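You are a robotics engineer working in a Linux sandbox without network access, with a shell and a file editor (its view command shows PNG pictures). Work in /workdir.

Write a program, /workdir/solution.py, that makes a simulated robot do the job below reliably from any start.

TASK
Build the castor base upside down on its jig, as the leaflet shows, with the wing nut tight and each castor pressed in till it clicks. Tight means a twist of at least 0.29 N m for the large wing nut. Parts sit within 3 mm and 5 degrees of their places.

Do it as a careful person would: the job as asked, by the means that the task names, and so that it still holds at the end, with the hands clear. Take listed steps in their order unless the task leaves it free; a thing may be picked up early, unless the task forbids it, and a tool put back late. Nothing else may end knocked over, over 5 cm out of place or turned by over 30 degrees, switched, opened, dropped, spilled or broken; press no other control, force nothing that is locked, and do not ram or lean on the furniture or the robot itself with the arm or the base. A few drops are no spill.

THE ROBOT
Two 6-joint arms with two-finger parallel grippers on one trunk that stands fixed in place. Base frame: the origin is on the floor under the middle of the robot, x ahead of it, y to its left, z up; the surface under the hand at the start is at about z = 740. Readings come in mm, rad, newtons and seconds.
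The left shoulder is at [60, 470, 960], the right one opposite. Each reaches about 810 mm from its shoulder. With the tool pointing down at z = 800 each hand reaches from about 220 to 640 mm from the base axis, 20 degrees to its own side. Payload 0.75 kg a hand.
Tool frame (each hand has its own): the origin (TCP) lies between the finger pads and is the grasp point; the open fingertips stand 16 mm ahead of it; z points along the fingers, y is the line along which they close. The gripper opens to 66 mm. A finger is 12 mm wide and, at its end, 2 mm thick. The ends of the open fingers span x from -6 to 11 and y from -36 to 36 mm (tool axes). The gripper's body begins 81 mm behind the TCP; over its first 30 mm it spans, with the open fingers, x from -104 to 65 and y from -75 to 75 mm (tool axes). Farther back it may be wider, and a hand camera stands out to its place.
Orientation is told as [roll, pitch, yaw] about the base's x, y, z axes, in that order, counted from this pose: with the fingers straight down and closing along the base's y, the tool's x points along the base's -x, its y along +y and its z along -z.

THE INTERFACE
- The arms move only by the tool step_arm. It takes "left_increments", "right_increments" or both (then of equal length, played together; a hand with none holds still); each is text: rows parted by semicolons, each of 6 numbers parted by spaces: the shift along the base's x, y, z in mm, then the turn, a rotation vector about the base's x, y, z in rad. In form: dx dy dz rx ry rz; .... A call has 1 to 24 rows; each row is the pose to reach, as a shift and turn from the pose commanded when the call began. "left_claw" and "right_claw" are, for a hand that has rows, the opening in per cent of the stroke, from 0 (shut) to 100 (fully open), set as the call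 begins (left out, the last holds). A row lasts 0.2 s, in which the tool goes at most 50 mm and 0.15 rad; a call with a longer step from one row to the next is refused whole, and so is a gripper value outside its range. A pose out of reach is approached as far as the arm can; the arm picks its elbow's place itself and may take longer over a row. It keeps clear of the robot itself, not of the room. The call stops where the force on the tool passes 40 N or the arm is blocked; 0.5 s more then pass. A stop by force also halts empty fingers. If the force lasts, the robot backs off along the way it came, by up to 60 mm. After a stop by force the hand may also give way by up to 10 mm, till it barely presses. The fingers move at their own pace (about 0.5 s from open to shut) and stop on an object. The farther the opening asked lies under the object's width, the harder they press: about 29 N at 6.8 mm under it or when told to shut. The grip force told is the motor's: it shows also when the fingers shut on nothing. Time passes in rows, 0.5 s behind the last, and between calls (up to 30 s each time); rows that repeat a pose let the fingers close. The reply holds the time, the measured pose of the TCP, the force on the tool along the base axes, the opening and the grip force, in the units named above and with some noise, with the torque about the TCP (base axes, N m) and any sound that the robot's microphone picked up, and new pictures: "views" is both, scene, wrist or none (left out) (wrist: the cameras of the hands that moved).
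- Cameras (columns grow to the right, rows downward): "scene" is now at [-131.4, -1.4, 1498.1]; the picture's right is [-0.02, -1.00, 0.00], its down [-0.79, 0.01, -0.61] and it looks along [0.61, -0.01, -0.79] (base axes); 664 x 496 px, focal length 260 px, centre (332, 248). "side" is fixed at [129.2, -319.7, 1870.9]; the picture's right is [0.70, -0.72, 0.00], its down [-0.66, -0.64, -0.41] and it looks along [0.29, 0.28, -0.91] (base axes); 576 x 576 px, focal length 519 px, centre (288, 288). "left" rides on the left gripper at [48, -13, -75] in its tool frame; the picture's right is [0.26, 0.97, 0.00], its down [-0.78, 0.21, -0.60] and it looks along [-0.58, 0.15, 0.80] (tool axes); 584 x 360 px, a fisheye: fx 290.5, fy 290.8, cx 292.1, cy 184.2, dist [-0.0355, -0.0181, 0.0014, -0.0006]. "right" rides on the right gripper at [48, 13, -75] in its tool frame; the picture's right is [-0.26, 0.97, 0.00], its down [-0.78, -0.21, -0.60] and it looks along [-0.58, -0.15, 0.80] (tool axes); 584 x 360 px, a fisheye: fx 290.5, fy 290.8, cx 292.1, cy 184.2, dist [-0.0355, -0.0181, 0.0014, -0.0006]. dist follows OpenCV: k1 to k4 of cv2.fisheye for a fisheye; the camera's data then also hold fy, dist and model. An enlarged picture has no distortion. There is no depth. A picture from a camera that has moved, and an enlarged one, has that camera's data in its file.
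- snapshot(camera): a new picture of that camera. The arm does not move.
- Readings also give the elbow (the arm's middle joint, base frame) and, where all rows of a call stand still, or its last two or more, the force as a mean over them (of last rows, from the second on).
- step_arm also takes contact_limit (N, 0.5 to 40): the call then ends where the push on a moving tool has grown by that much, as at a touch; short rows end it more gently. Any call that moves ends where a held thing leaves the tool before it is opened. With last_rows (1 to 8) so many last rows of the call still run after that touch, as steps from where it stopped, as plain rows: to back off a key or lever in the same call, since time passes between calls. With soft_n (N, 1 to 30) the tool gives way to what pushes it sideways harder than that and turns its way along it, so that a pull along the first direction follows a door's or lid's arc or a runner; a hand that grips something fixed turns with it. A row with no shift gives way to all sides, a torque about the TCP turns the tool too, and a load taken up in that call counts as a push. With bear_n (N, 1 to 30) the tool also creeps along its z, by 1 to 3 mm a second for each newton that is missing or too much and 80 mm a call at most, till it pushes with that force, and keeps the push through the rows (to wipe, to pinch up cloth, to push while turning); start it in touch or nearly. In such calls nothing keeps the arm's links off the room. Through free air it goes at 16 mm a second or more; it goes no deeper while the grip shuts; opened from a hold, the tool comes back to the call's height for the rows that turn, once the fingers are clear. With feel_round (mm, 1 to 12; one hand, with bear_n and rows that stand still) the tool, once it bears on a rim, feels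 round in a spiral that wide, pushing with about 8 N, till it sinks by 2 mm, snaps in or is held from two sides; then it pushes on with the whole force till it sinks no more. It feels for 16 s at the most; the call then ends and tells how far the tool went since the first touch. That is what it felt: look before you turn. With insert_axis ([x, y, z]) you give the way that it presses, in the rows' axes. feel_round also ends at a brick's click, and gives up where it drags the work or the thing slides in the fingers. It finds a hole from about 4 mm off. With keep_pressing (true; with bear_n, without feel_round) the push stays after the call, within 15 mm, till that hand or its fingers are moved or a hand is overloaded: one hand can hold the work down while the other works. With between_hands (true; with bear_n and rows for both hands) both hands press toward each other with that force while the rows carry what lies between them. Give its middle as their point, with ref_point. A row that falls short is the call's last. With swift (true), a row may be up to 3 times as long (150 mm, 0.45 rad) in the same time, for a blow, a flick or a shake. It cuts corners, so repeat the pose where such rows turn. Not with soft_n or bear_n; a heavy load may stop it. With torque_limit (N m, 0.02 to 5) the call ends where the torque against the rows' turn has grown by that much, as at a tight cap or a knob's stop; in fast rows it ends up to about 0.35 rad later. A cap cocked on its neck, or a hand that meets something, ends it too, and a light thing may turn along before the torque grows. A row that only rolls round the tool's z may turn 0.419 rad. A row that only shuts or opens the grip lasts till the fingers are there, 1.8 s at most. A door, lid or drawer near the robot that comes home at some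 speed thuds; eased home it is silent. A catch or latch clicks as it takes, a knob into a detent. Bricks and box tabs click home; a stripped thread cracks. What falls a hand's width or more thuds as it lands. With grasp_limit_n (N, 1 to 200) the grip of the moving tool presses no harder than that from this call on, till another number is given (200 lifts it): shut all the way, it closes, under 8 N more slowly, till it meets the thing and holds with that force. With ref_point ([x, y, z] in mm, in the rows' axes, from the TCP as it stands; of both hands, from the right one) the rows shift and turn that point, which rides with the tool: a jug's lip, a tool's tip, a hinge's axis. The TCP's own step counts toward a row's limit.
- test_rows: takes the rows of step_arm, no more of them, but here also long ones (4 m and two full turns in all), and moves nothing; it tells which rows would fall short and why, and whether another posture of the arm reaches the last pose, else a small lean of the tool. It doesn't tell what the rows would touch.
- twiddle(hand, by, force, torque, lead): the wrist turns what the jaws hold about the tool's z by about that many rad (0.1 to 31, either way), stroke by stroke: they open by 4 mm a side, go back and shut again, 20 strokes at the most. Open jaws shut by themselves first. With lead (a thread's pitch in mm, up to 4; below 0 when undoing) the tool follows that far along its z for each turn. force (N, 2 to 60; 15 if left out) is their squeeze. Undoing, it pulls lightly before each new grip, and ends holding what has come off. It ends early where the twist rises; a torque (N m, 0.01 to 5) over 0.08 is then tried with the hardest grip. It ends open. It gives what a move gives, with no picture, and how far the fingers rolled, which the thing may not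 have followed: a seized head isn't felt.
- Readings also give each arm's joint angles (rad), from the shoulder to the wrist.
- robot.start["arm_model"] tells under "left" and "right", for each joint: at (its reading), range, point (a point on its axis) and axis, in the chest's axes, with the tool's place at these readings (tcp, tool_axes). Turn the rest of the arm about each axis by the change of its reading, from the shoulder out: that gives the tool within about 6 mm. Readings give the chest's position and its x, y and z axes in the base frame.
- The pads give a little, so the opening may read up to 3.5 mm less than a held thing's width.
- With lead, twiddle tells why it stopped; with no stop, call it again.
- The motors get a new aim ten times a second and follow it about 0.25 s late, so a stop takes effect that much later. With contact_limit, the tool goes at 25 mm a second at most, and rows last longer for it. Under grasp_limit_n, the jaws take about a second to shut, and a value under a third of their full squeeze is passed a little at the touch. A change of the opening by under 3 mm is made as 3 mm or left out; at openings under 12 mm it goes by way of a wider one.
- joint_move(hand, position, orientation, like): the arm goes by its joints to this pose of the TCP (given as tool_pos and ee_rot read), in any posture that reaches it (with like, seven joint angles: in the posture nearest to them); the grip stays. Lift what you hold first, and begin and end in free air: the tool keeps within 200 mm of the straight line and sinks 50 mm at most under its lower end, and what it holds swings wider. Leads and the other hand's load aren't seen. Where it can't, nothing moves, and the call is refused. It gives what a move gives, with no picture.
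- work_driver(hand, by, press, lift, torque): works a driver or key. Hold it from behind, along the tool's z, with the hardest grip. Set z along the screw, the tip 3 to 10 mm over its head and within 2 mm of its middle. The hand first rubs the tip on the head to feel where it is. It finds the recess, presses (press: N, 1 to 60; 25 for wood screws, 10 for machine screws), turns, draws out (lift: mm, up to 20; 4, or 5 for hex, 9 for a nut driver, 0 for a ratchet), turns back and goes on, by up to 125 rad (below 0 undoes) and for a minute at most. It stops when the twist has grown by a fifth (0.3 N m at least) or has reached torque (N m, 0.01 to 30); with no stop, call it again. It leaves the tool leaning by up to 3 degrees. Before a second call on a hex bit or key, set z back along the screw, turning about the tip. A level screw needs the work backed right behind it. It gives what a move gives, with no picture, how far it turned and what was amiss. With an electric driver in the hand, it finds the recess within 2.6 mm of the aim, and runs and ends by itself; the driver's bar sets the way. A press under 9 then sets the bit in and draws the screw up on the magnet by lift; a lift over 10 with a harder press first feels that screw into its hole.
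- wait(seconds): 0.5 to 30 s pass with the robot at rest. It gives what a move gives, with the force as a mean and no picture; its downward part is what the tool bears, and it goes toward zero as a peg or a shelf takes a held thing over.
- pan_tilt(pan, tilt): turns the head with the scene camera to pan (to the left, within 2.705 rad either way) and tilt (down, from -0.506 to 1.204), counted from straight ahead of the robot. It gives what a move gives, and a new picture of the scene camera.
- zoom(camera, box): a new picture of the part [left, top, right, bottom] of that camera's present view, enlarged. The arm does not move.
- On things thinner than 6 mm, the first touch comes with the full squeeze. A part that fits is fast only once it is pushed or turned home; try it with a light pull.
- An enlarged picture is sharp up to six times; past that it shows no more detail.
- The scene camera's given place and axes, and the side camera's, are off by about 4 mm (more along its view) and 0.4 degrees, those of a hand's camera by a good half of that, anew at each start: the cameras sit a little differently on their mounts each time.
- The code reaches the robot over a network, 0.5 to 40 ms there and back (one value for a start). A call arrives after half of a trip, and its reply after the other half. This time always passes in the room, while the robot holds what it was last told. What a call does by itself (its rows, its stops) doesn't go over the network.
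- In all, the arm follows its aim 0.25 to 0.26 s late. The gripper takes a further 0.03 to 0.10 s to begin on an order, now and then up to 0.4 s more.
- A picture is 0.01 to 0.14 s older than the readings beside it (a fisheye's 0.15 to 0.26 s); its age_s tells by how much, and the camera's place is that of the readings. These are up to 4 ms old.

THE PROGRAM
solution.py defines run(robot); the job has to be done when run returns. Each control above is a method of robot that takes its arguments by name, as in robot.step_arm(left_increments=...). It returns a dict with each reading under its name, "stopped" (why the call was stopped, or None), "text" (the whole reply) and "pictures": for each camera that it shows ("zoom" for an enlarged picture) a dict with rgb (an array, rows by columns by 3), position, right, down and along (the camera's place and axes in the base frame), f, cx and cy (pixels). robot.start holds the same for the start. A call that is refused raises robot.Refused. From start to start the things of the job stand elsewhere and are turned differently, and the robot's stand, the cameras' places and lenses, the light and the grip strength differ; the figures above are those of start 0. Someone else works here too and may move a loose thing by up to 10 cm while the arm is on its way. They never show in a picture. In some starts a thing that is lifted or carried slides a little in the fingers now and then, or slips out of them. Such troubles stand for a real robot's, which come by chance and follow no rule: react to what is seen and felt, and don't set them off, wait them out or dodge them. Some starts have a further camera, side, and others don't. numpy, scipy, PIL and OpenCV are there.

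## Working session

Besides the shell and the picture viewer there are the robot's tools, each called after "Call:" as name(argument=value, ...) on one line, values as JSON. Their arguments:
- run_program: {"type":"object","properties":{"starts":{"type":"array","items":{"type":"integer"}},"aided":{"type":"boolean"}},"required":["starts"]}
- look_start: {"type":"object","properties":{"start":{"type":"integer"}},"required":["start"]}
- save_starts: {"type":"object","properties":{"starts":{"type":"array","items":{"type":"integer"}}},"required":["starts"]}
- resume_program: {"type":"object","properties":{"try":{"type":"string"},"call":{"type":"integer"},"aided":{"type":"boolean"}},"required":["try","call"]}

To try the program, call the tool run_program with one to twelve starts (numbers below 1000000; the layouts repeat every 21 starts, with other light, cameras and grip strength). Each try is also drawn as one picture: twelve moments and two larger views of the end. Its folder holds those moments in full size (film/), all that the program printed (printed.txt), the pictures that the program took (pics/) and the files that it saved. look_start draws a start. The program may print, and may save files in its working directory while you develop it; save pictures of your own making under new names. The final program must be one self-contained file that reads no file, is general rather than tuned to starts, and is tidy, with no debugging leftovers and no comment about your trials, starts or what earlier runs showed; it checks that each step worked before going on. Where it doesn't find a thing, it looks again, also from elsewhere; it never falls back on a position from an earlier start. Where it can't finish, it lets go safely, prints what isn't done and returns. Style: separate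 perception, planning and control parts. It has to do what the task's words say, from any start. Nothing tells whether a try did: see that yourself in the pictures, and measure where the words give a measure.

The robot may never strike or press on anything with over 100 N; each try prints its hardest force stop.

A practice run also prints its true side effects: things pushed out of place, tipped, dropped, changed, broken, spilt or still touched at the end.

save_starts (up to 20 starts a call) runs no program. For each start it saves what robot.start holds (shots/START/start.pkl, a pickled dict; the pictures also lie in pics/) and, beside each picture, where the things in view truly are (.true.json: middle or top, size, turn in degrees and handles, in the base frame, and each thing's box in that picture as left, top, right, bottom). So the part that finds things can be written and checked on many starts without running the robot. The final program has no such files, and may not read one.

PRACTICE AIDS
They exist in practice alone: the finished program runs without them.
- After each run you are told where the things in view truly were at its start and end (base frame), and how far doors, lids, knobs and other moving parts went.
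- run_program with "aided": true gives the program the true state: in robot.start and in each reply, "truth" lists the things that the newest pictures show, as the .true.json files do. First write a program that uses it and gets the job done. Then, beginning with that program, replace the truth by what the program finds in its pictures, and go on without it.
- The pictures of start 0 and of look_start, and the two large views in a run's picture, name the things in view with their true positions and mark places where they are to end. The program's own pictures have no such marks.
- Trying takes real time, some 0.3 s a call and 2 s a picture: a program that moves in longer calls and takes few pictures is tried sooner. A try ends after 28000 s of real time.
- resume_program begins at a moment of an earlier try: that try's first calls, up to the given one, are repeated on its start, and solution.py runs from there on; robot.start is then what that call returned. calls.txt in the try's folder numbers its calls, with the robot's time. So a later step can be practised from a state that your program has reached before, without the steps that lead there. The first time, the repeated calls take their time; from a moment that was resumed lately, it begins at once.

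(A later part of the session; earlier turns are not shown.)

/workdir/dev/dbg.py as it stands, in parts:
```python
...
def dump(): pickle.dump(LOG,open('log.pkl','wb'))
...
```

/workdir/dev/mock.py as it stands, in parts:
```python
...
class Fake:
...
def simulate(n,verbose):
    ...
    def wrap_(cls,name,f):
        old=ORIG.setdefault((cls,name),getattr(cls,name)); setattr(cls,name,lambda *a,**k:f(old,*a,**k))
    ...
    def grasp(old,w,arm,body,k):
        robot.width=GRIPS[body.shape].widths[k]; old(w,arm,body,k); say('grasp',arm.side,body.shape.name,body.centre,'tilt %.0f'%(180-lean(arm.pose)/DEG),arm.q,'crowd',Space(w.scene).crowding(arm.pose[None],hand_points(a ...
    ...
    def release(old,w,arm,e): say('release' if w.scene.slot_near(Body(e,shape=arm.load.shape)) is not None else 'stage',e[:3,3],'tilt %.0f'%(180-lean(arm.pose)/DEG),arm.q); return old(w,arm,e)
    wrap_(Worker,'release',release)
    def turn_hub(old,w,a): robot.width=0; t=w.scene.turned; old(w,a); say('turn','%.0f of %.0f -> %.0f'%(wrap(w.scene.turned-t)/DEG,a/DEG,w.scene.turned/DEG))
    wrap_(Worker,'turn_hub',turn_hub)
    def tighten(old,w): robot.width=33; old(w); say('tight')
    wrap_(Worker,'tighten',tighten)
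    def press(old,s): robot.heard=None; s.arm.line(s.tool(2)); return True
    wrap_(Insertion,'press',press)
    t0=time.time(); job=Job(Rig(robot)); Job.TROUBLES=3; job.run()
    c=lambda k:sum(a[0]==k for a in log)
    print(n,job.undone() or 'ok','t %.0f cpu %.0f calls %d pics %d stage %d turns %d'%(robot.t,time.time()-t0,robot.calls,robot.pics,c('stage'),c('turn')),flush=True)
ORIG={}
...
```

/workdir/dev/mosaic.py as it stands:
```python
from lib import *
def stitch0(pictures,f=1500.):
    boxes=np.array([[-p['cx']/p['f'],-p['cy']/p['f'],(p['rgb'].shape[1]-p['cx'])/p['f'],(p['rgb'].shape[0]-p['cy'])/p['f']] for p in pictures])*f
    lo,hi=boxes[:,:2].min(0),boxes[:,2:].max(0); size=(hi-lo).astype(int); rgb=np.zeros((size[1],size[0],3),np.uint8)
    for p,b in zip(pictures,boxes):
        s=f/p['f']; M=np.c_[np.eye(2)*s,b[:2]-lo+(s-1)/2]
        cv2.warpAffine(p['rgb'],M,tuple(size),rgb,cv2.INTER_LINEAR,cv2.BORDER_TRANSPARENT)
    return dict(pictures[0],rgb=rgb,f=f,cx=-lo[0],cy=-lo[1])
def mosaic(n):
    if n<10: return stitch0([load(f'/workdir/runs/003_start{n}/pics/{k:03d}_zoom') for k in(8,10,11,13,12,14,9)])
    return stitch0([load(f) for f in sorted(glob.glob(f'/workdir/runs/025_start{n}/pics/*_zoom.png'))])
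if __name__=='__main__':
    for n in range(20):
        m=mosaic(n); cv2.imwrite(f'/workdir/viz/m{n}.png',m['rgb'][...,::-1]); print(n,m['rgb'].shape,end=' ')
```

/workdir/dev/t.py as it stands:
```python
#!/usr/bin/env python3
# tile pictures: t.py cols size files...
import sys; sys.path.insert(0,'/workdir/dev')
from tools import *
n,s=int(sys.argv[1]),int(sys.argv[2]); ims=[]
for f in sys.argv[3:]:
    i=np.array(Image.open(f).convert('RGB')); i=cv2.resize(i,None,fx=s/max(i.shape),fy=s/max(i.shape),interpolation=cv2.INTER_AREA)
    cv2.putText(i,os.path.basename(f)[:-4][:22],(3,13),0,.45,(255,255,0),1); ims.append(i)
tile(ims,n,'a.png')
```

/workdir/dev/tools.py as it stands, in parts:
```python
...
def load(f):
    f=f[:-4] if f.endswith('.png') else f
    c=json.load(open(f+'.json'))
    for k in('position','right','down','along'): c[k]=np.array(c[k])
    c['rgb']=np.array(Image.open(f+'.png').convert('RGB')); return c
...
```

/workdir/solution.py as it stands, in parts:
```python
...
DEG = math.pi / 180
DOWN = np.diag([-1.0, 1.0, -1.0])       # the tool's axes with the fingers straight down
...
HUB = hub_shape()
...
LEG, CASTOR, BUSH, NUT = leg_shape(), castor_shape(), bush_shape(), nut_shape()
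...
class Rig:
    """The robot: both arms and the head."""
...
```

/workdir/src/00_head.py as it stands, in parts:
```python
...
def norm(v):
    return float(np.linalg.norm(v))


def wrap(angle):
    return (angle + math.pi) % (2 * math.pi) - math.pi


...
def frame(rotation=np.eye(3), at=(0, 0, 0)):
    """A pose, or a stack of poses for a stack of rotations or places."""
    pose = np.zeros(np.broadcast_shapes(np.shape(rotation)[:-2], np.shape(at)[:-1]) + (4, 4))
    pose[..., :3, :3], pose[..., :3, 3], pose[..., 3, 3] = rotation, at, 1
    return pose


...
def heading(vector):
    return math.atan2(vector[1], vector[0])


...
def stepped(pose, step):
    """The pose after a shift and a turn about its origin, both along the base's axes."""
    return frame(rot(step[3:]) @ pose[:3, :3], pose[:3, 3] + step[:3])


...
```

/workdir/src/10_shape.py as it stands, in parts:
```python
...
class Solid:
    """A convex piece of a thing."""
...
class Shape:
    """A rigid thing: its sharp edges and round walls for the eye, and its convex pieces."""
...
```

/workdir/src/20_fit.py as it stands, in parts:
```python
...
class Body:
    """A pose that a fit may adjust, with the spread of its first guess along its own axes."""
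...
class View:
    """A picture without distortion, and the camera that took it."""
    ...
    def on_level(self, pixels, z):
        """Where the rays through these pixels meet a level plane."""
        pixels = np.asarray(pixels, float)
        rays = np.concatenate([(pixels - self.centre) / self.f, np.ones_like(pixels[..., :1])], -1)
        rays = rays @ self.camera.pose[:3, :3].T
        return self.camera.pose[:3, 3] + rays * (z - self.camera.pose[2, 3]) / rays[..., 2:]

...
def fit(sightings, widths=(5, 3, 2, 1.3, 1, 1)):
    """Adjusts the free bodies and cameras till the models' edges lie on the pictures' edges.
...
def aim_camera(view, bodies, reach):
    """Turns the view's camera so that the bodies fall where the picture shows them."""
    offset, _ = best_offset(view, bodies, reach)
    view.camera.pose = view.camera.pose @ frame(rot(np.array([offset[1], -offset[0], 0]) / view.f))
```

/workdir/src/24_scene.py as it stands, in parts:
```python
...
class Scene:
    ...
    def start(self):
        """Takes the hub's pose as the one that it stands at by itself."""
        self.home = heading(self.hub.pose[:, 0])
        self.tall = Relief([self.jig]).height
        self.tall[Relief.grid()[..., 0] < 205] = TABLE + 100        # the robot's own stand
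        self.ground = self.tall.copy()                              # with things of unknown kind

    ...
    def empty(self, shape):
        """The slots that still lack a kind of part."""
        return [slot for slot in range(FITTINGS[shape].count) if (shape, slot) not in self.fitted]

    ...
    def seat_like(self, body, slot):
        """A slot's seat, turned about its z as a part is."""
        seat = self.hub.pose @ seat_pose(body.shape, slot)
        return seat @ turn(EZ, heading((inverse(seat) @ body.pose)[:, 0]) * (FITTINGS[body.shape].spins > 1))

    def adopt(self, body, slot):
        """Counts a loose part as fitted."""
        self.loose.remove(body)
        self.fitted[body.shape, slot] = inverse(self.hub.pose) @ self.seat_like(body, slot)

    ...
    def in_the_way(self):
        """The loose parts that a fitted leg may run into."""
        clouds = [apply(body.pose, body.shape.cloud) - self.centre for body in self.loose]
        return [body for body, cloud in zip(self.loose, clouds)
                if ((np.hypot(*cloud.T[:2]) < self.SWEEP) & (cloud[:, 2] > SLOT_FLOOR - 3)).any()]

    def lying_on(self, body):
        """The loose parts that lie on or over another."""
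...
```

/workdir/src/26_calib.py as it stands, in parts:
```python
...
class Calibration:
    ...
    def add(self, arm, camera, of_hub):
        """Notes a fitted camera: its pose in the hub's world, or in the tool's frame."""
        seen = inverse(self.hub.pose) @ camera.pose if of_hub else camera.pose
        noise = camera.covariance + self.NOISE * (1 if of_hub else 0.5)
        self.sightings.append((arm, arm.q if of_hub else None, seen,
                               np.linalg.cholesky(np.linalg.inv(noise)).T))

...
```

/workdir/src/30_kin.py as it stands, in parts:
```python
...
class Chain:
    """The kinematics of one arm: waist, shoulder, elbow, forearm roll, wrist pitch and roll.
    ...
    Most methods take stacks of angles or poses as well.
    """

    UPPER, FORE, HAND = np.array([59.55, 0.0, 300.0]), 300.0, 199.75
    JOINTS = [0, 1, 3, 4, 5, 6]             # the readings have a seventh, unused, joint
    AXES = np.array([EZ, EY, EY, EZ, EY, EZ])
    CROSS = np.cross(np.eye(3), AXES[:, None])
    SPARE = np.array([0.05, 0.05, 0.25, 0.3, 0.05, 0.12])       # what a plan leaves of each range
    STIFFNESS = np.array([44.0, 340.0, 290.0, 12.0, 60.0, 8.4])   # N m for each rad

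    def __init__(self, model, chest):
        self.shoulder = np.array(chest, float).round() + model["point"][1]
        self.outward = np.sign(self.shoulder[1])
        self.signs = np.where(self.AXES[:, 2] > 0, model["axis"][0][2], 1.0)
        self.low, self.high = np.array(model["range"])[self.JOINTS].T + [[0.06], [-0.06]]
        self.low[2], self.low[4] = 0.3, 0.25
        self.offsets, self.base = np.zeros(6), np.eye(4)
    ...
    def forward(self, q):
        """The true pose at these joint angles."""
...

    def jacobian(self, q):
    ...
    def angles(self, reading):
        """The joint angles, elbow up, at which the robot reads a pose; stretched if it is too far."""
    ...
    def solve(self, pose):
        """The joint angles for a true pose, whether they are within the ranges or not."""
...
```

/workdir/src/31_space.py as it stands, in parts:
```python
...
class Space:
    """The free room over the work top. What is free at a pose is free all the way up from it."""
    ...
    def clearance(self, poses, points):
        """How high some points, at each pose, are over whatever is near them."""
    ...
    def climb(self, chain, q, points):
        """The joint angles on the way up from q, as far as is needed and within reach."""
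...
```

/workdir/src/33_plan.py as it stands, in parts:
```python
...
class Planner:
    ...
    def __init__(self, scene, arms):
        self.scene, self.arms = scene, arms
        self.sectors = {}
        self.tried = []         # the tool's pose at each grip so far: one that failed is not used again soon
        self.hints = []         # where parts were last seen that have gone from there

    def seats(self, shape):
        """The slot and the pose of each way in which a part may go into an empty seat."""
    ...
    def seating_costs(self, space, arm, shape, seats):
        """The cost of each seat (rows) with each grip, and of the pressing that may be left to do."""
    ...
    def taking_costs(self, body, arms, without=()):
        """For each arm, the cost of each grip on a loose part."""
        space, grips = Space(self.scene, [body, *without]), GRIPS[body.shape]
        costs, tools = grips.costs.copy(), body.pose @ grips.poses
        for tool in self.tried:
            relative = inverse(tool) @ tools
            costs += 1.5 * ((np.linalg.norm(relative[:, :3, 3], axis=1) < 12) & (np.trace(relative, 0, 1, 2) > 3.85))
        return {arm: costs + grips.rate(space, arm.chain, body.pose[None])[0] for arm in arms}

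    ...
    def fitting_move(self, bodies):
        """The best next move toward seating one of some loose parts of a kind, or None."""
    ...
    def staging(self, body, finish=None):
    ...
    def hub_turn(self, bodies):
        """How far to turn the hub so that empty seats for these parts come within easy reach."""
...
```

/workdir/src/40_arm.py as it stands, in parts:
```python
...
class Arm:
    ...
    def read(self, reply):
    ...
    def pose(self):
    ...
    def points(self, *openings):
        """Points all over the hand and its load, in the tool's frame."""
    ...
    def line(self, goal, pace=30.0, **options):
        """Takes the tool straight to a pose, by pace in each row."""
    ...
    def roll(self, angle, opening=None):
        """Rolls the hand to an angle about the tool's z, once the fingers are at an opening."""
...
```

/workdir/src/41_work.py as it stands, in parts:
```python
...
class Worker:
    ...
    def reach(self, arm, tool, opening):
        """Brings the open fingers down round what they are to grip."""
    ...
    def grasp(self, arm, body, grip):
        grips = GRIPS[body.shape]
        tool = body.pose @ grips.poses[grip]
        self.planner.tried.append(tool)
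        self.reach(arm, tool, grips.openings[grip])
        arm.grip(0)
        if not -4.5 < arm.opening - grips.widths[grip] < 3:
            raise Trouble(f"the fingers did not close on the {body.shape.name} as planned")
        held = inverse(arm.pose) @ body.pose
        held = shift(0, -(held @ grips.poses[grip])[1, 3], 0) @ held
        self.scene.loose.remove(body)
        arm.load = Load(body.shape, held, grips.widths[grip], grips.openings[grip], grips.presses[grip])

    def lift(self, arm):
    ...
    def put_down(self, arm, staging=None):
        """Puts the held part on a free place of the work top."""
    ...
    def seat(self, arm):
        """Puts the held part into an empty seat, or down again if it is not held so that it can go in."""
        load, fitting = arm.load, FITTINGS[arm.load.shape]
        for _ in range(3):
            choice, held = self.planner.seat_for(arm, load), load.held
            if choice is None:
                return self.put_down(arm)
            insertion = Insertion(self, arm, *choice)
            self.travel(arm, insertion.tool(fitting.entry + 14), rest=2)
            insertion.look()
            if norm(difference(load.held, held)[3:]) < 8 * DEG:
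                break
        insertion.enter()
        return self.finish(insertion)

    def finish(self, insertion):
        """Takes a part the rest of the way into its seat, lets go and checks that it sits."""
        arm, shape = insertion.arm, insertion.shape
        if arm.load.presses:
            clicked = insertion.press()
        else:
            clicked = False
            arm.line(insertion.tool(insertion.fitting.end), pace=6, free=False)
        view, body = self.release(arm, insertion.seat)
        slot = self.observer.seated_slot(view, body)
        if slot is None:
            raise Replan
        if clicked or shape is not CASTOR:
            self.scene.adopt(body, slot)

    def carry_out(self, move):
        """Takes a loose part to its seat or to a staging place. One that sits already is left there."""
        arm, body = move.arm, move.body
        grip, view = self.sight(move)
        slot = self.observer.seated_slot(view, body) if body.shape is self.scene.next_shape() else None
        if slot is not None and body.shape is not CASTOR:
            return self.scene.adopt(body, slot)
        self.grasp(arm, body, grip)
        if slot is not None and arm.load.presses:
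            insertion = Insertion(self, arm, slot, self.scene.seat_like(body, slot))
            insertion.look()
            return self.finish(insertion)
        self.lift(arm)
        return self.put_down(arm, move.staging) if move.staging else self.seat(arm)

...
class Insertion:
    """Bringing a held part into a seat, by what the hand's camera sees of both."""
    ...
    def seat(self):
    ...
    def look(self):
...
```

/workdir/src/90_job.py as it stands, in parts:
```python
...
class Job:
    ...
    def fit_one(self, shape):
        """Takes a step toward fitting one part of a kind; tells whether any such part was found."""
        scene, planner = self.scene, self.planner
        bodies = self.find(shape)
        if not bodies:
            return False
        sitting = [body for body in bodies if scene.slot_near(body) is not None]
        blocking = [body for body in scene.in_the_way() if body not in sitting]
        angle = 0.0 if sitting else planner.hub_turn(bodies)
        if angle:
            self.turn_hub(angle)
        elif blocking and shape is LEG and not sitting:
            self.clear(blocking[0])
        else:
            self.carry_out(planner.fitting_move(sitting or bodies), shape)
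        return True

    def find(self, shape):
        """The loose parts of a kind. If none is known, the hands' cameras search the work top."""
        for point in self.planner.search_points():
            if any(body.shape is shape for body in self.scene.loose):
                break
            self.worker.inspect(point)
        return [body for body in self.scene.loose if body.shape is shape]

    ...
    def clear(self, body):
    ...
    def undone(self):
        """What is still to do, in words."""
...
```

```bash
cd /workdir; python3 - <<'E'
p='/workdir/src/33_plan.py'; s=open(p).read()
s=s.replace("costs, tools = grips.costs.copy(),","costs, tools = grips.costs.astype(float),")
s=s.replace("self.tried = []         # the tool's pose at each grip so far: one that failed is not used again soon","self.tried = []         # the tool's pose at each grip that has not led to its end")
open(p,'w').write(s)
p='/workdir/src/41_work.py'; s=open(p).read()
s=s.replace('''        self.planner.tried.append(tool)
        self.reach(arm, tool, grips.openings[grip])
''','''        self.reach(arm, tool, grips.openings[grip])
''').replace('''        tool = body.pose @ grips.poses[grip]
        self.reach(arm, tool, grips.openings[grip])
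''','''        self.reach(arm, body.pose @ grips.poses[grip], grips.openings[grip])
''')
a=s.index("        self.grasp(arm, body, grip)\n"); b=s.index("    def turn_hub")
s=s[:a]+'''        self.planner.tried.append(body.pose @ GRIPS[body.shape].poses[grip])
        self.grasp(arm, body, grip)
        if slot is not None and arm.load.presses:
            insertion = Insertion(self, arm, slot, self.scene.seat_like(body, slot))
            insertion.look()
            self.finish(insertion)
        else:
            self.lift(arm)
            if move.staging:
                self.put_down(arm, move.staging)
            else:
                self.seat(arm)
        self.planner.tried.pop()

'''+s[b:]
s=s.replace('''            return self.scene.adopt(body, slot)
''','''            self.scene.adopt(body, slot)
            return
''').replace('''                return self.put_down(arm)
''','''                self.put_down(arm)
                return
''').replace("        return self.finish(insertion)\n","        self.finish(insertion)\n")
open(p,'w').write(s)
p='/workdir/src/90_job.py'; s=open(p).read()
a=s.index("        blocking = [body for body in scene.in_the_way() if body not in sitting]"); b=s.index("    def find(self")
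s=s[:a]+'''        blocking = scene.in_the_way() if shape is LEG else []
        others = [body for body in blocking if body not in bodies]
        if sitting:
            self.carry_out(planner.fitting_move(sitting), shape)
        elif others:
            self.clear(others[0])
        elif angle := planner.hub_turn(bodies):
            self.turn_hub(angle)
        else:
            self.carry_out(planner.fitting_move(blocking or bodies), shape)
        return True

'''+s[b:]
open(p,'w').write(s)
E
cd dev; export OMP_NUM_THREADS=1; timeout 500 python3 mock.py -v 0
```

```text
    21 grasp right bush [598.3 -14.5 764.1] tilt 49 [ 0.6  1.1  0.9  0.9  0.5 -1.1] crowd [0.8]
    28 stage [ 408.  -242.   739.7] tilt 48 [ 0.3  0.9  1.3  0.5  1.6 -2.6]
    48 grasp left leg [402.2 236.3 761.9] tilt 7 [ 0.6  0.5  1.9  0.1  0.8 -2.5] crowd [0.]
    61 release [400.6  86.6 762. ] tilt 7 [ 0.8  0.8  1.2 -0.   1.   0.2]
    72 grasp left leg [334.7 379.1 761.1] tilt 21 [ 0.4  0.3  2.3 -0.7  0.6  2.2] crowd [0.]
    86 release [537.3 131.7 762. ] tilt 21 [ 0.6  1.   0.8  0.4  1.2 -1.4]
   101 turn -80 of -108 -> -80
   106 grasp left leg [449.3 390.3 761.3] tilt 7 [ 0.3  0.5  1.9  0.2  0.7 -1.4] crowd [0.2]
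   116 release [410.9  99.1 762. ] tilt 7 [ 0.8  0.8  1.2 -0.   1.   0.1]
   129 turn -74 of -102 -> -153
   134 grasp left leg [510.9 373.  761.5] tilt 7 [ 0.3  0.7  1.6  0.1  0.9 -1.4] crowd [0.]
   144 release [413.4 101.6 762. ] tilt 7 [ 0.8  0.8  1.2 -0.   1.   0. ]
   155 turn -30 of -30 -> 177
   161 grasp left leg [644.8 361.7 759.9] tilt 15 [ 0.2  1.   0.9  0.3  1.1 -1.2] crowd [0.]
   168 stage [528. 382. 740.] tilt 15 [ 0.3  0.7  1.5 -0.   0.7  0.1]
   179 grasp left leg [528. 382. 760.] tilt 7 [ 0.2  0.6  1.6 -0.1  1.   2.6] crowd [0.]
   192 release [377.7  21.4 762. ] tilt 7 [ 0.9  1.   0.9 -0.1  1.2  0.9]
   206 grasp right castor [ 666.3 -349.   760.1] tilt 19 [ 0.2  0.9  1.1  0.1  0.8 -0.1] crowd [0.]
   214 stage [ 374.3 -520.6  761.2] tilt 20 [-0.2  0.5  2.   0.3  1.  -2.5]
   224 grasp right clamp disc [ 671.  -269.6  748.2] tilt 24 [ 0.3  1.   0.9  0.2  0.8 -0.4] crowd [0.]
   234 release [500.  15. 802.] tilt 24 [ 0.8  1.   0.8 -0.1  0.9  0.1]
   244 grasp right washer [ 330.7 -251.7  763.1] tilt 23 [ 0.4  0.4  2.1  0.7  0.7 -2.1] crowd [0.]
   253 release [500.  15. 818.] tilt 24 [ 0.8  1.   0.8 -0.1  1.   0.1]
   264 grasp right wing nut [ 292.2 -379.1  752.4] tilt 23 [ 0.1  0.3  2.4  0.6  0.7 -2.6] crowd [0.]
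   274 release [500.   15.  827.5] tilt 24 [ 0.8  0.9  0.8 -0.1  1.   0.1]
   377 tight
   394 grasp right bush [ 408.  -242.   752.4] tilt 0 [ 0.6  0.5  1.8 -0.   0.8 -0. ] crowd [0.]
   402 release [ 430.3 -166.6  778.1] tilt 0 [0.7 0.6 1.5 0.  1.  0.3]
   411 grasp right bush [ 485.1 -228.   752.2] tilt 0 [ 0.5  0.7  1.4  0.   1.  -0.6] crowd [0.]
   420 release [305.8  25.2 778.1] tilt 0 [ 1.1  0.9  1.   0.   1.3 -0.1]
   430 grasp right bush [ 279.8 -313.2  752.3] tilt 37 [ 0.3  0.5  2.1  0.5  1.1 -2.7] crowd [0.]
   441 release [ 651.2 -107.4  778.1] tilt 36 [ 0.5  1.   0.9  0.1  0.6 -0.2]
   457 turn 108 of 108 -> -75
   462 grasp right bush [ 358.2 -166.1  752.5] tilt 1 [ 0.8  0.6  1.8  0.   0.8 -0.2] crowd [0.2]
   471 release [336.9 -90.9 778.1] tilt 0 [ 0.9  0.6  1.5 -0.   1.  -0.2]
   482 grasp right castor [ 297.4 -175.4  759.9] tilt 20 [0.6 0.4 2.1 0.6 0.7 1.3] crowd [0.]
   489 stage [ 674.3 -275.8  761.2] tilt 20 [0.2 1.  0.9 0.3 1.  2.3]
   499 grasp right bush [ 289.3 -134.6  750.5] tilt 15 [0.8 0.5 1.9 0.4 0.8 2.7] crowd [0.2]
   507 stage [ 395.6 -242.   747.9] tilt 15 [ 0.7  0.7  1.6 -0.3  1.   0.9]
   516 grasp right bush [ 408.  -242.   750.4] tilt 31 [0.5 0.9 1.3 0.2 1.5 0.4] crowd [0.]
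   526 release [348.8 137.4 778.1] tilt 48 [ 1.3  1.   0.9 -0.9  0.9  1.4]
   548 grasp right castor [ 386.  -504.   761.2] tilt 35 [-0.   0.7  1.6 -0.1  1.4 -0.1] crowd [0.]
   560 release [336.9 -90.9 803.1] tilt 55 [ 0.6  0.8  1.3  0.8  1.6 -2.3]
   576 grasp right castor [ 676.  -296.   761.2] tilt 35 [0.1 0.9 1.2 0.7 0.7 1.9] crowd [0.]
   587 release [ 550.3 -172.9  803.1] tilt 55 [ 0.8  1.   0.9 -1.   1.4  1.9]
   598 grasp right castor [ 617.6 -477.   758.7] tilt 36 [-0.3  0.9  1.2  0.7  1.1  1.3] crowd [0.]
   613 release [348.8 137.4 803.1] tilt 55 [ 0.9  1.   1.   1.1  0.9 -1.6]
   629 turn 80 of 138 -> 5
   636 grasp right castor [ 457.3 -513.4  759.1] tilt 35 [ 0.1  0.8  1.4 -0.3  1.4 -0.5] crowd [0.2]
   648 release [332.4 113.7 803.1] tilt 55 [ 0.9  0.9  1.1  1.1  1.  -1.8]
   669 turn 54 of 54 -> 59
   679 grasp right castor [ 546.4 -258.5  759.4] tilt 0 [ 0.4  0.9  1.1  0.   1.1 -0.9] crowd [0.]
   685 stage [ 383.4 -515.6  761.2] tilt 0 [-0.1  0.4  2.1 -0.   0.7 -1.5]
   696 grasp right castor [ 400.  -504.   761.2] tilt 35 [-0.1  0.8  1.5  0.   1.5  0. ] crowd [0.]
   708 release [371.1 160.7 803.1] tilt 55 [ 0.9  1.   0.9  1.1  0.8 -1.5]
   735 turn -59 of -59 -> 0
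0 ok t 739 cpu 20 calls 426 pics 127 stage 6 turns 7
```

```bash
cd /workdir/dev; cat > m_k.py <<'E'
from lib import *
np.set_printoptions(precision=2,suppress=True,linewidth=170)
st=pickle.load(open('/workdir/shots/0/start.pkl','rb'))
X=[];Y=[];G=[];Q=[];FF=[]
for f in sorted(sum([glob.glob(a) for a in sys.argv[1:]],[])):
    L=pickle.load(open(f,'rb'))
    if not isinstance(L,list) or not L or not isinstance(L[0],dict) or 'name' not in L[0]: continue
    for side in('left','right'):
        ch=Chain(st['arm_model'][side],st['chest position']); cmd=None
        for e in L:
            r=e.get('reply',{})
            if side+'_tool_pos' not in r: continue
            if e['name']=='joint_move' and e['args']['hand']==side: cmd=frame(Rotation.from_euler('xyz',e['args']['orientation']).as_matrix()@DOWN,e['args']['position'])
            elif e['name']=='step_arm' and side+'_increments' in e['args'] and cmd is not None: cmd=stepped(cmd,np.array(e['args'][side+'_increments'].split(';')[-1].split(),float))
            else: continue
            if r['stopped'] or 'out of reach' in r['text']: cmd=None; continue
            T=frame(Rotation.from_euler('xyz',r[side+'_ee_rot']).as_matrix()@DOWN,r[side+'_tool_pos']); q=ch.angles(T)
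            J=ch.jacobian(q); tau=J[:3].T@np.array(r[side+'_ft_force'])/1000+J[3:].T@np.array(r[side+'_torque'])
            X.append(ch.angles(cmd)-q); Y.append(tau); G.append(J[2]); Q.append(q); FF.append(r[side+'_ft_force'])
X,Y,G,Q,FF=map(np.array,(X,Y,G,Q,FF)); print(X.shape)
for j in range(6):
    A=np.c_[X[:,j],G[:,j]/1000,np.ones(len(X))]; y=-Y[:,j]; w=np.ones(len(y))
    for _ in range(10):
        k=np.linalg.lstsq(A*w[:,None],y*w,rcond=None)[0]; r=y-A@k; s=np.median(abs(r))*1.5+1e-6; w=1/np.sqrt(1+(r/3/s)**2)
    print(j,k,'res %.3f'%s,'sd y %.3f'%y.std(),'sd x %.2f'%(X[:,j].std()/DEG))
for i in np.argsort(-FF[:,2])[:8]: print(Q[i],X[i]/DEG,-Y[i],FF[i])
E
OMP_NUM_THREADS=1 python3 m_k.py '/workdir/runs/0[12]*_start0/log.pkl'; tail -22 ../runs/017_start0/notes.txt | cut -c1-170
```

```text
(236, 6)
0 [63.55  0.   -0.05] res 0.330 sd y 0.705 sd x 0.55
1 [47.41 -0.23  0.74] res 0.821 sd y 2.226 sd x 0.75
2 [67.61  1.49  0.91] res 0.974 sd y 1.444 sd x 0.49
3 [12.88 -0.48 -0.01] res 0.129 sd y 0.245 sd x 0.31
4 [76.47 -1.21 -0.09] res 0.731 sd y 1.048 sd x 0.49
5 [8.31 0.   0.01] res 0.052 sd y 0.208 sd x 1.36
[0.85 0.58 1.55 0.03 0.88 0.21] [-0.41  3.23  1.12  0.25  1.06  0.44] [-0.34 17.76  8.69  0.16  2.4   0.18] [-7.3  7.7 31.5]
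[0.85 0.58 1.55 0.03 0.88 0.21] [-0.4   3.27  1.12  0.09  0.93  0.43] [-0.27 15.96  7.63  0.08  1.98  0.1 ] [-7.   7.3 28.6]
[0.92 0.59 1.54 0.03 1.02 0.16] [ 0.08  1.18  0.25 -0.   -1.49 -0.37] [-0.13 11.17  2.61 -0.11 -2.79 -0.03] [-7.  -8.9 28.3]
[ 1.17  0.44  2.21 -2.11  0.69  2.67] [-0.14  0.92 -0.02 -0.41 -0.59  1.53] [-0.57  6.74  0.32  0.07 -2.13  0.19] [-8.9 -9.7 18.6]
[0.92 0.59 1.54 0.02 1.03 0.17] [-0.07  0.47  0.23  0.16 -1.14 -0.5 ] [-0.07  6.71  1.31 -0.13 -1.88 -0.07] [-4.8 -6.  17.3]
[ 0.86  0.97  0.77  0.07  1.18 -0.45] [ 0.73 -0.83 -1.44  0.08 -2.53 -8.5 ] [ 1.05  5.43 -2.67 -0.12 -5.11 -1.32] [-21.9 -25.5  14.4]
[ 1.16  0.42  2.2  -2.04  0.64  2.6 ] [-0.39  0.18  0.17 -0.17 -0.39  0.72] [-0.88  4.73  1.28  0.29 -1.15  0.08] [-5.1 -3.4 12.3]
[0.82 0.97 0.75 0.02 1.06 2.93] [-0.08 -0.37 -0.3   0.38 -0.94  1.38] [ 0.3   6.52  1.9   0.46 -1.25  0.19] [-6.4 -7.8 12.1]
[19 159s] state hover
[20 160s] down 17.30 False [  0.22   2.3   15.36  -0.06  -0.33 -96.13] [ 0.8 -0.8  1. ] ["right joints allow a turn about the tool's z of: [0.524, -5.585]", 'stops so far
[21 160s] d17 0.76 [ 0.02 -0.08 -0.09 -0.02  0.16  0.35]
[21 160s]  leg 0.77 [-0.06 -1.06  0.32  0.06 -0.06  0.71] [0.24 0.09 0.23 0.13 0.14 0.08]
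[21 160s]  bush 0.68 [  0.62  -0.29 -24.44  -0.     0.03  -0.  ] tip [-0.51  0.53 -6.24]
[22 161s] down 10.30 False [  0.72   0.39   7.81   0.21  -0.65 -96.38] [0.4 0.3 0.8] ["right joints allow a turn about the tool's z of: [0.524, -2.443]", 'stops so far: 1
[23 161s] d10 0.77 [-0.01  0.01  0.01  0.02  0.03  0.04]
[23 161s]  leg 0.75 [ 0.06  0.04  0.05  0.06  0.01 -0.12] [0.22 0.09 0.24 0.13 0.14 0.09]
[23 161s]  bush 0.69 [  1.05  -0.02 -24.54  -0.02   0.04  -0.  ] tip [  0.99   0.42 -13.49]
[24 163s] down 2 False [ -1.9    0.28   2.42  -0.29  -0.55 -96.75] [-0.6 -2.2  2. ] ["right joints allow a turn about the tool's z of: [0.349, -5.585]", 'stops so far: 1,
[25 163s] d2 0.75 [-0.07 -0.    0.04  0.02  0.1  -0.02]
[25 163s]  leg 0.73 [ 0.62  0.23  0.   -0.07  0.1  -0.1 ] [0.18 0.11 0.26 0.13 0.15 0.09]
[25 163s]  bush 0.68 [  0.04  -0.09 -24.67  -0.03  -0.    -0.  ] tip [ -1.15   0.14 -18.99]
[26 164s] down -5 False [ -2.61  -0.32   0.89  -0.57   0.82 -96.06] [-5.1 -3.4 12.3] ["right joints allow a turn about the tool's z of: [0.349, -2.094]", 'stops so far: 1
[27 164s] d-5 0.78 [-0.05  0.78  0.07  1.57 -0.05 -0.27]
[27 164s]  leg 0.73 [ 0.02  0.5  -0.34 -0.02  0.07 -0.19] [0.17 0.1  0.26 0.13 0.14 0.09]
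[27 164s]  bush 0.69 [ -0.18  -0.17 -24.73  -0.04  -0.03  -0.  ] tip [ -1.24   0.25 -20.09]
[28 166s] down -12 False [ -3.51   0.27  -0.47  -0.83   1.57 -95.71] [-8.9 -9.7 18.6] ["right joints allow a turn about the tool's z of: [0.349, -1.92]", 'heard: snap', '
[29 166s] d-12 0.74 [-0.33  2.48  0.81  4.2  -0.21 -1.41]
[29 166s]  leg 0.72 [ 0.15 -0.09  0.15 -0.09 -0.1  -0.03] [0.16 0.1  0.23 0.12 0.13 0.08]
[29 166s]  bush 0.68 [  0.15   0.26 -25.03  -0.05  -0.05   0.  ] tip [  0.07   0.21 -21.11]
[34 171s] state stands
```

```bash
cd /workdir; sed -i 's/np.array(\[44.0, 340.0, 290.0, 12.0, 60.0, 8.4\])  /np.array([50, 300, 300, 12.5, 115, 8.4])      /' src/30_kin.py; grep -n STIFF src/30_kin.py; cd dev; export OMP_NUM_THREADS=1; (python3 mock.py 1 2 3 4 5 6 7 8 9 > /tmp/a.txt 2>&1 &  python3 mock.py 10 11 12 13 14 15 16 17 18 19 > /tmp/b.txt 2>&1; wait); cat /tmp/a.txt /tmp/b.txt | cut -c1-250
```

```text
20:    STIFFNESS = np.array([50, 300, 300, 12.5, 115, 8.4])       # N m for each rad
Trying again: no way was found to take the leg.
Trying again: no way was found to take the leg.
Trying again: no way was found to take the leg.
1 ['1 x leg not fitted', '1 x clamp disc not fitted', '1 x washer not fitted', '1 x wing nut not fitted', '5 x bush not fitted', '5 x castor not fitted', 'wing nut not tight'] t 205 cpu 9 calls 105 pics 29 stage 2 turns 3
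2 ok t 751 cpu 21 calls 420 pics 124 stage 5 turns 7
Trying again: the right arm has no free way to where it is needed.
Trying again: the right arm has no free way to where it is needed.
Trying again: the right arm has no free way to where it is needed.
3 ['5 x bush not fitted', '5 x castor not fitted'] t 448 cpu 6 calls 246 pics 62 stage 2 turns 4
Trying again: no way was found to take the leg.
Trying again: no way was found to take the leg.
Trying again: no way was found to take the leg.
4 ['1 x leg not fitted', '1 x clamp disc not fitted', '1 x washer not fitted', '1 x wing nut not fitted', '5 x bush not fitted', '5 x castor not fitted', 'wing nut not tight'] t 261 cpu 14 calls 134 pics 36 stage 4 turns 4
Trying again: no way was found to take the clamp disc.
Trying again: no way was found to take the clamp disc.
Trying again: no way was found to take the clamp disc.
5 ['1 x clamp disc not fitted', '1 x washer not fitted', '1 x wing nut not fitted', '5 x bush not fitted', '5 x castor not fitted', 'wing nut not tight'] t 244 cpu 8 calls 124 pics 35 stage 2 turns 4
Trying again: no way was found to take the bush.
Trying again: no way was found to take the bush.
Trying again: no way was found to take the bush.
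6 ['1 x bush not fitted', '5 x castor not fitted'] t 499 cpu 17 calls 289 pics 82 stage 2 turns 4
Trying again: no way was found to take the leg.
Trying again: no way was found to take the leg.
Trying again: no way was found to take the leg.
7 ['1 x leg not fitted', '1 x clamp disc not fitted', '1 x washer not fitted', '1 x wing nut not fitted', '5 x bush not fitted', '5 x castor not fitted', 'wing nut not tight'] t 184 cpu 6 calls 93 pics 26 stage 1 turns 3
Trying again: no way was found to take the leg.
Trying again: no way was found to take the leg.
Trying again: no way was found to take the leg.
8 ['1 x leg not fitted', '1 x clamp disc not fitted', '1 x washer not fitted', '1 x wing nut not fitted', '5 x bush not fitted', '5 x castor not fitted', 'wing nut not tight'] t 175 cpu 7 calls 96 pics 26 stage 1 turns 3
Trying again: no way was found to take the wing nut.
Trying again: no way was found to take the wing nut.
Trying again: no way was found to take the wing nut.
9 ['1 x wing nut not fitted', '5 x bush not fitted', '5 x castor not fitted', 'wing nut not tight'] t 237 cpu 11 calls 139 pics 44 stage 2 turns 3
Trying again: no way was found to take the leg.
Trying again: no way was found to take the leg.
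Trying again: no way was found to take the leg.
10 ['1 x leg not fitted', '1 x clamp disc not fitted', '1 x washer not fitted', '1 x wing nut not fitted', '5 x bush not fitted', '5 x castor not fitted', 'wing nut not tight'] t 205 cpu 7 calls 104 pics 29 stage 2 turns 3
Trying again: no way was found to take the clamp disc.
Trying again: no way was found to take the clamp disc.
Trying again: no way was found to take the clamp disc.
11 ['1 x clamp disc not fitted', '1 x washer not fitted', '1 x wing nut not fitted', '5 x bush not fitted', '5 x castor not fitted', 'wing nut not tight'] t 340 cpu 18 calls 176 pics 47 stage 6 turns 4
Trying again: the right arm has no free way to where it is needed.
12 ok t 803 cpu 22 calls 442 pics 129 stage 7 turns 6
Trying again: no way was found to take the wing nut.
Trying again: no way was found to take the wing nut.
Trying again: no way was found to take the wing nut.
13 ['1 x wing nut not fitted', '5 x bush not fitted', '5 x castor not fitted', 'wing nut not tight'] t 332 cpu 14 calls 175 pics 51 stage 4 turns 4
Trying again: no way was found to take the castor.
Trying again: no way was found to take the castor.
Trying again: no way was found to take the castor.
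14 ['1 x castor not fitted'] t 726 cpu 21 calls 399 pics 117 stage 5 turns 5
Trying again: the left arm has no free way to where it is needed.
Trying again: the left arm has no free way to where it is needed.
Trying again: the left arm has no free way to where it is needed.
15 ['1 x leg not fitted', '1 x clamp disc not fitted', '1 x washer not fitted', '1 x wing nut not fitted', '5 x bush not fitted', '5 x castor not fitted', 'wing nut not tight'] t 183 cpu 11 calls 109 pics 30 stage 2 turns 3
Trying again: no way was found to take the leg.
Trying again: no way was found to take the leg.
Trying again: no way was found to take the leg.
16 ['1 x leg not fitted', '1 x clamp disc not fitted', '1 x washer not fitted', '1 x wing nut not fitted', '5 x bush not fitted', '5 x castor not fitted', 'wing nut not tight'] t 231 cpu 11 calls 120 pics 32 stage 3 turns 3
Trying again: the right arm has no free way to where it is needed.
Trying again: the right arm has no free way to where it is needed.
Trying again: the right arm has no free way to where it is needed.
17 ['5 x bush not fitted', '5 x castor not fitted'] t 455 cpu 10 calls 258 pics 67 stage 4 turns 3
Trying again: no way was found to take the leg.
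Trying again: no way was found to take the leg.
Trying again: no way was found to take the leg.
18 ['1 x leg not fitted', '1 x clamp disc not fitted', '1 x washer not fitted', '1 x wing nut not fitted', '5 x bush not fitted', '5 x castor not fitted', 'wing nut not tight'] t 179 cpu 4 calls 88 pics 24 stage 0 turns 4
19 ok t 707 cpu 18 calls 406 pics 121 stage 4 turns 7
```

```bash
cd /workdir/dev; python3 - <<'E'
s=open('mock.py').read()
s=s.replace("    t0=time.time(); job=Job(Rig(robot)); Job.TROUBLES=3;",'''    def carry(old,j,move,shape):
        if move is None:
            sc,pl=j.scene,j.planner; sp=Space(sc); seats=pl.seats(shape)[1] if sc.empty(shape) else None
            print('  empty',[round(wrap(heading(sc.hub.pose[:,0])+k*72*DEG)/DEG) for k in sc.empty(shape)],'hub',sc.centre,'finish',[pl.seating_costs(sp,a,shape,seats)[0].min().round(1) for a in pl.arms])
            for b in [b for b in sc.loose if b.shape is shape]:
                print('  ',b.centre,'up',b.pose[2,:3],'yaw %.0f'%(heading(b.pose[:,0])/DEG),'take',[c.min().round(1) for c in pl.taking_costs(b,pl.arms).values()],'alone',[c.min().round(1) for c in pl.taking_costs(b,pl.arms,sc.loose).values()],'on',[o.shape.name for o in sc.lying_on(b)],'stg',len(pl.staging(b).poses),pl.staging(b).values.min().round(1))
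            pickle.dump(dict(hub=sc.hub.pose,fitted={(k[0].name,k[1]):p for k,p in sc.fitted.items()},loose=[(b.shape.name,b.pose) for b in sc.loose]),open(f'/tmp/stuck{n}.pkl','wb'))
        return old(j,move,shape)
    wrap_(Job,'carry_out',carry)
    def travel(old,w,arm,pose,opening=None,rest=0):
        try: old(w,arm,pose,opening,rest)
        except Trouble:
            sp=Space(w.scene); q=arm.chain.solve(pose); pts=arm.points(opening or 0); print('  travel',arm.side,[f.name for f in traceback.extract_stack()[-7:-2] if f.name!='<lambda>'],arm.q,q,arm.pose[:3,3],pose[:3,3],[sp.clearance(arm.chain.forward(sp.climb(arm.chain,x,pts)[-1]),pts).round() for x in(arm.q,q)]); raise
    wrap_(Worker,'travel',travel)
    t0=time.time(); job=Job(Rig(robot)); Job.TROUBLES=1;''')
s=s.replace("job.undone() or 'ok'","job.undone()[:1] or 'ok'")
open('mock.py','w').write(s)
E
cat > all.sh <<'E'
#!/bin/bash
cd /workdir/dev; export OMP_NUM_THREADS=1
A=(${@:-$(seq 0 19)}); h=$(( (${#A[@]}+1)/2 ))
(python3 mock.py ${A[@]:0:$h} > /tmp/a.txt 2>&1 &  python3 mock.py ${A[@]:$h} > /tmp/b.txt 2>&1; wait); cat /tmp/a.txt /tmp/b.txt | sed 's/np.float64//g; s/np.float32//g' | cut -c1-250
E
chmod +x all.sh; ./all.sh 1 3 4 5 6 7 8 9 10 11 12 13 14 15 16 17 18 | grep -v ^Trying
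```

```text
  empty [108] hub [500. -85. 740.] finish [(0.3), (1.8)]
   [678.4 220.5 760.9] up [-0.  0.  1.] yaw -96 take [(inf), (inf)] alone [(inf), (inf)] on [] stg 160 4.0
1 ['1 x leg not fitted'] t 191 cpu 9 calls 102 pics 29 stage 2 turns 3
  travel right ['step', 'tighten', 'tighten', 'park'] [ 0.7  1.   0.7  0.   1.  -0.1] [-0.3 -0.3  1.8  0.   1.6  0. ] [547.1 -37.6 842.1] [ 330. -550. 1080.] [(20.0), (324.0)]
3 ['5 x bush not fitted'] t 439 cpu 6 calls 239 pics 62 stage 2 turns 4
  empty [114] hub [550. -35. 740.] finish [(0.3), (inf)]
   [725.5 319.7 762. ] up [ 0. -0.  1.] yaw -66 take [(inf), (inf)] alone [(inf), (inf)] on [] stg 148 4.0
4 ['1 x leg not fitted'] t 247 cpu 14 calls 131 pics 36 stage 4 turns 4
  empty [-108] hub [557.5  15.  740. ] finish [(0.2), (0.3)]
   [ 772.2 -291.   748.3] up [0. 0. 1.] yaw 4 take [(inf), (inf)] alone [(inf), (inf)] on [] stg 180 4.0
5 ['1 x clamp disc not fitted'] t 230 cpu 8 calls 123 pics 35 stage 2 turns 4
  empty [130] hub [507.5  15.  740. ] finish [(0.2), (2.7)]
   [ 716.  -170.9  751.9] up [-0.  0.  1.] yaw 6 take [(inf), (inf)] alone [(inf), (inf)] on [] stg 432 4.0
6 ['1 x bush not fitted'] t 480 cpu 18 calls 282 pics 82 stage 2 turns 4
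  empty [108] hub [500. -85. 740.] finish [(0.3), (1.8)]
   [665.  255.3 760.4] up [ 0. -0.  1.] yaw 52 take [(inf), (inf)] alone [(inf), (inf)] on [] stg 144 4.0
7 ['1 x leg not fitted'] t 169 cpu 7 calls 90 pics 26 stage 1 turns 3
  empty [177] hub [500.  15. 740.] finish [(0.0), (0.3)]
   [695.  317.7 760.7] up [ 0. -0.  1.] yaw 84 take [(inf), (inf)] alone [(inf), (inf)] on [] stg 156 4.0
8 ['1 x leg not fitted'] t 157 cpu 7 calls 89 pics 26 stage 1 turns 3
  empty [178] hub [500.  15. 740.] finish [(0.9), (1.0)]
   [ 546.6 -207.8  752.4] up [0. 0. 1.] yaw 173 take [(inf), (inf)] alone [(inf), (inf)] on [] stg 288 4.0
9 ['1 x wing nut not fitted'] t 221 cpu 10 calls 136 pics 44 stage 2 turns 3
  empty [108] hub [498. -85. 740.] finish [(0.3), (1.7)]
   [717.2 234.9 760.3] up [ 0. -0.  1.] yaw 36 take [(inf), (inf)] alone [(inf), (inf)] on [] stg 170 4.0
10 ['1 x leg not fitted'] t 191 cpu 7 calls 101 pics 29 stage 2 turns 3
  empty [-90] hub [ 498. -135.  740.] finish [(inf), (0.0)]
   [ 730.1 -463.2  747.4] up [ 0. -0.  1.] yaw -2 take [(inf), (0.3)] alone [(inf), (0.2)] on ['castor'] stg 216 4.0
11 ['1 x clamp disc not fitted'] t 324 cpu 17 calls 173 pics 47 stage 6 turns 4
  travel right ['carry', 'carry_out', 'carry_out', 'seat'] [-0.3  0.9  1.1 -0.1  1.7 -0.1] [ 0.4  1.   0.9  0.9  0.6 -1.1] [ 466.3 -606.1  800.8] [ 677.5 -103.1  875.4] [(32.0), (20.0)]
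12 ['2 x castor not fitted'] t 671 cpu 18 calls 379 pics 112 stage 5 turns 4
  empty [-36] hub [555.5  15.  740. ] finish [(1.0), (1.1)]
   [ 429.1 -173.7  752.8] up [ 0. -0.  1.] yaw 122 take [(inf), (inf)] alone [(inf), (inf)] on [] stg 288 4.0
13 ['1 x wing nut not fitted'] t 315 cpu 13 calls 173 pics 51 stage 4 turns 4
  empty [108] hub [495. -85. 740.] finish [(0.6), (0.6)]
   [ 769.9 -559.1  762.2] up [1. 0. 0.] yaw -93 take [(inf), (inf)] alone [(inf), (inf)] on [] stg 432 4.2
14 ['1 x castor not fitted'] t 711 cpu 24 calls 396 pics 117 stage 5 turns 5
  travel left ['carry', 'carry_out', 'carry_out', 'put_down'] [ 0.1  1.   0.8  0.2  1.1 -0.7] [ 0.3  0.8  1.2 -0.2  1.4  2.6] [661.6 358.6 813.1] [546.2 373.5 803.5] [(-121.0), (25.0)]
15 ['1 x leg not fitted'] t 178 cpu 7 calls 103 pics 30 stage 2 turns 3
  empty [104] hub [500. -35. 740.] finish [(0.1), (inf)]
   [671.6 282.2 760.2] up [ 0. -0.  1.] yaw 73 take [(inf), (inf)] alone [(inf), (inf)] on [] stg 168 4.0
16 ['1 x leg not fitted'] t 214 cpu 12 calls 115 pics 32 stage 3 turns 3
  travel right ['step', 'tighten', 'tighten', 'park'] [ 0.7  0.8  1.   0.   1.2 -0.1] [-0.3 -0.3  1.8  0.   1.6  0. ] [498.8 -86.  843. ] [ 330. -550. 1080.] [(20.0), (286.0)]
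17 ['5 x bush not fitted'] t 447 cpu 12 calls 252 pics 67 stage 4 turns 3
  empty [114] hub [550. -35. 740.] finish [(0.3), (inf)]
   [735.9 337.1 759.9] up [ 0. -0.  1.] yaw 52 take [(inf), (inf)] alone [(inf), (inf)] on [] stg 145 4.0
18 ['1 x leg not fitted'] t 164 cpu 5 calls 85 pics 24 stage 0 turns 4
```

```bash
cd /workdir; ls shots/0 shots/0/pics; python3 - <<'E'
import json,glob
for n in range(0,6):
    names=set()
    for f in glob.glob(f'/workdir/shots/{n}/pics/*.true.json'):
        d=json.load(open(f)); d=d if isinstance(d,list) else d.get('things',d)
        for t in d:
            names.add(t['name'])
            if 'leaf' in t['name'] or 'card' in t['name']: print(n,t)
    if n==0: print(names)
E
grep -l "side" -r shots/*/pics --include=*.json | head -0; ls shots/*/pics/*side.png | wc -l; python3 dev/t.py 2 700 shots/0/pics/000_side.png $(ls shots/{1,4,5,6}/pics/*side.png 2>/dev/null | head -1)
```

```text
shots/0:
pics
start.pkl

shots/0/pics:
000_left.json
000_left.png
000_left.true.json
000_right.json
000_right.png
000_right.true.json
000_scene.json
000_scene.png
000_scene.true.json
000_side.json
000_side.png
000_side.true.json
{'castor bush', 'stool castor', 'stool leg', 'clamp disc', 'clamp washer'}
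20
```

View /workdir/viz/a.png

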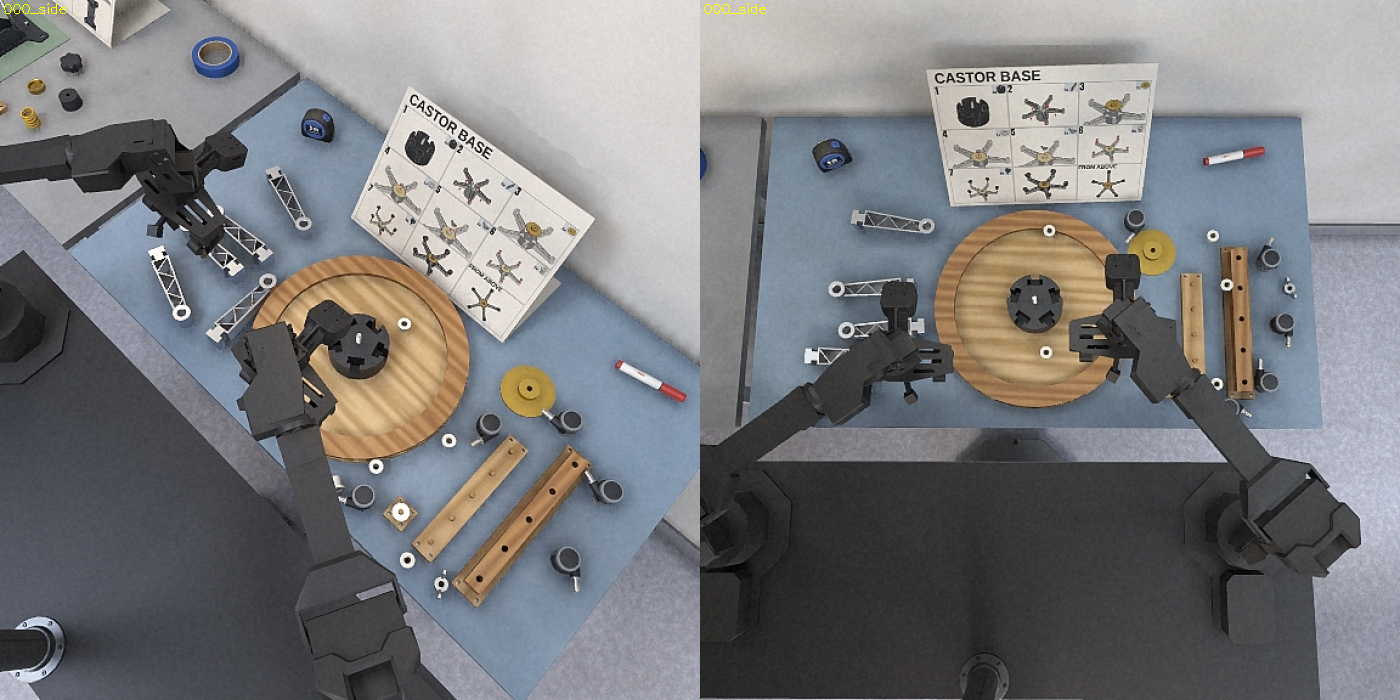

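```bash
cd /workdir/dev; cat > m_leaf.py <<'E'
from mosaic import *
np.set_printoptions(precision=1,suppress=True,linewidth=170)
def build(P):
    s=Shape(6.,'leaflet'); w,d,h=P['w'],P['d'],P['h']
    c=np.array([(0,w,0),(d,w,h),(d,-w,h),(0,-w,0)],float); n=[-h,0,d]
    for a,b in zip(c,np.roll(c,-1,0)): s.line(a,b,n,n)
    s.solids.append(Solid(np.r_[c,c[[0,3]]+[2*d,0,0]])); return dict(l=s)
def headview(n):
    v=View(mosaic(n)); hub=Body(pickle.load(open(f'/workdir/dev/scene{n}.pkl','rb'))['hub'],shape=HUB)
    v.camera=Body(v.told,[4,4,10,.007,.007,.007]); aim_camera(v,[hub],30); fit([(v,[hub])],(8,5,3,2,1.3,1,1)); v.camera.spread=None; return v,hub
v,hub=headview(0)
b=v.on_level(np.array([(187,171),(357,173)])/.3,740); print(b,norm(b[0]-b[1]))
for z in(950,1000,1020,1050,1080): t=v.on_level(np.array([(182,41),(364,44)])/.3,z); print(z,t.ravel(),norm(t[0]-t[1]))
s=View(load('/workdir/shots/0/pics/000_side'))
print(s.on_level(np.array([(352,216),(503,341)])*576/700,740))
for z in(950,1000,1020,1050,1080): t=s.on_level(np.array([(408,87),(594,218)])*576/700,z); print(z,t.ravel(),norm(t[0]-t[1]))
print(s.on_level(np.array([(562,284)])*576/700,740))
E
OMP_NUM_THREADS=1 python3 m_leaf.py
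```

```text
[[ 723.3  257.9  740. ]
 [ 717.4 -171.7  740. ]] 429.6194171883153
950 [ 985.2  275.2  950.   972.3 -190.4  950. ] 465.7946045244045
1000 [ 884.4  249.9 1000.   872.8 -173.7 1000. ] 423.77582315648255
1020 [ 844.1  239.8 1020.   832.9 -167.  1020. ] 406.96831060931373
1050 [ 783.7  224.7 1050.   773.2 -156.9 1050. ] 381.75704178856057
1080 [ 723.2  209.5 1080.   713.4 -146.9 1080. ] 356.5457729678073
[[ 724.   249.6  740. ]
 [ 716.9 -172.4  740. ]]
950 [ 910.9  278.3  950.   907.9 -165.5  950. ] 443.78180103298604
1000 [ 868.4  245.8 1000.   865.6 -173.9 1000. ] 419.6867960903764
1020 [ 851.4  232.8 1020.   848.7 -177.2 1020. ] 410.04879411333246
1050 [ 826.   213.3 1050.   823.3 -182.2 1050. ] 395.5917911477666
1080 [ 800.5  193.9 1080.   797.9 -187.3 1080. ] 381.1347881822008
[[ 903.5 -178.8  740. ]]
```

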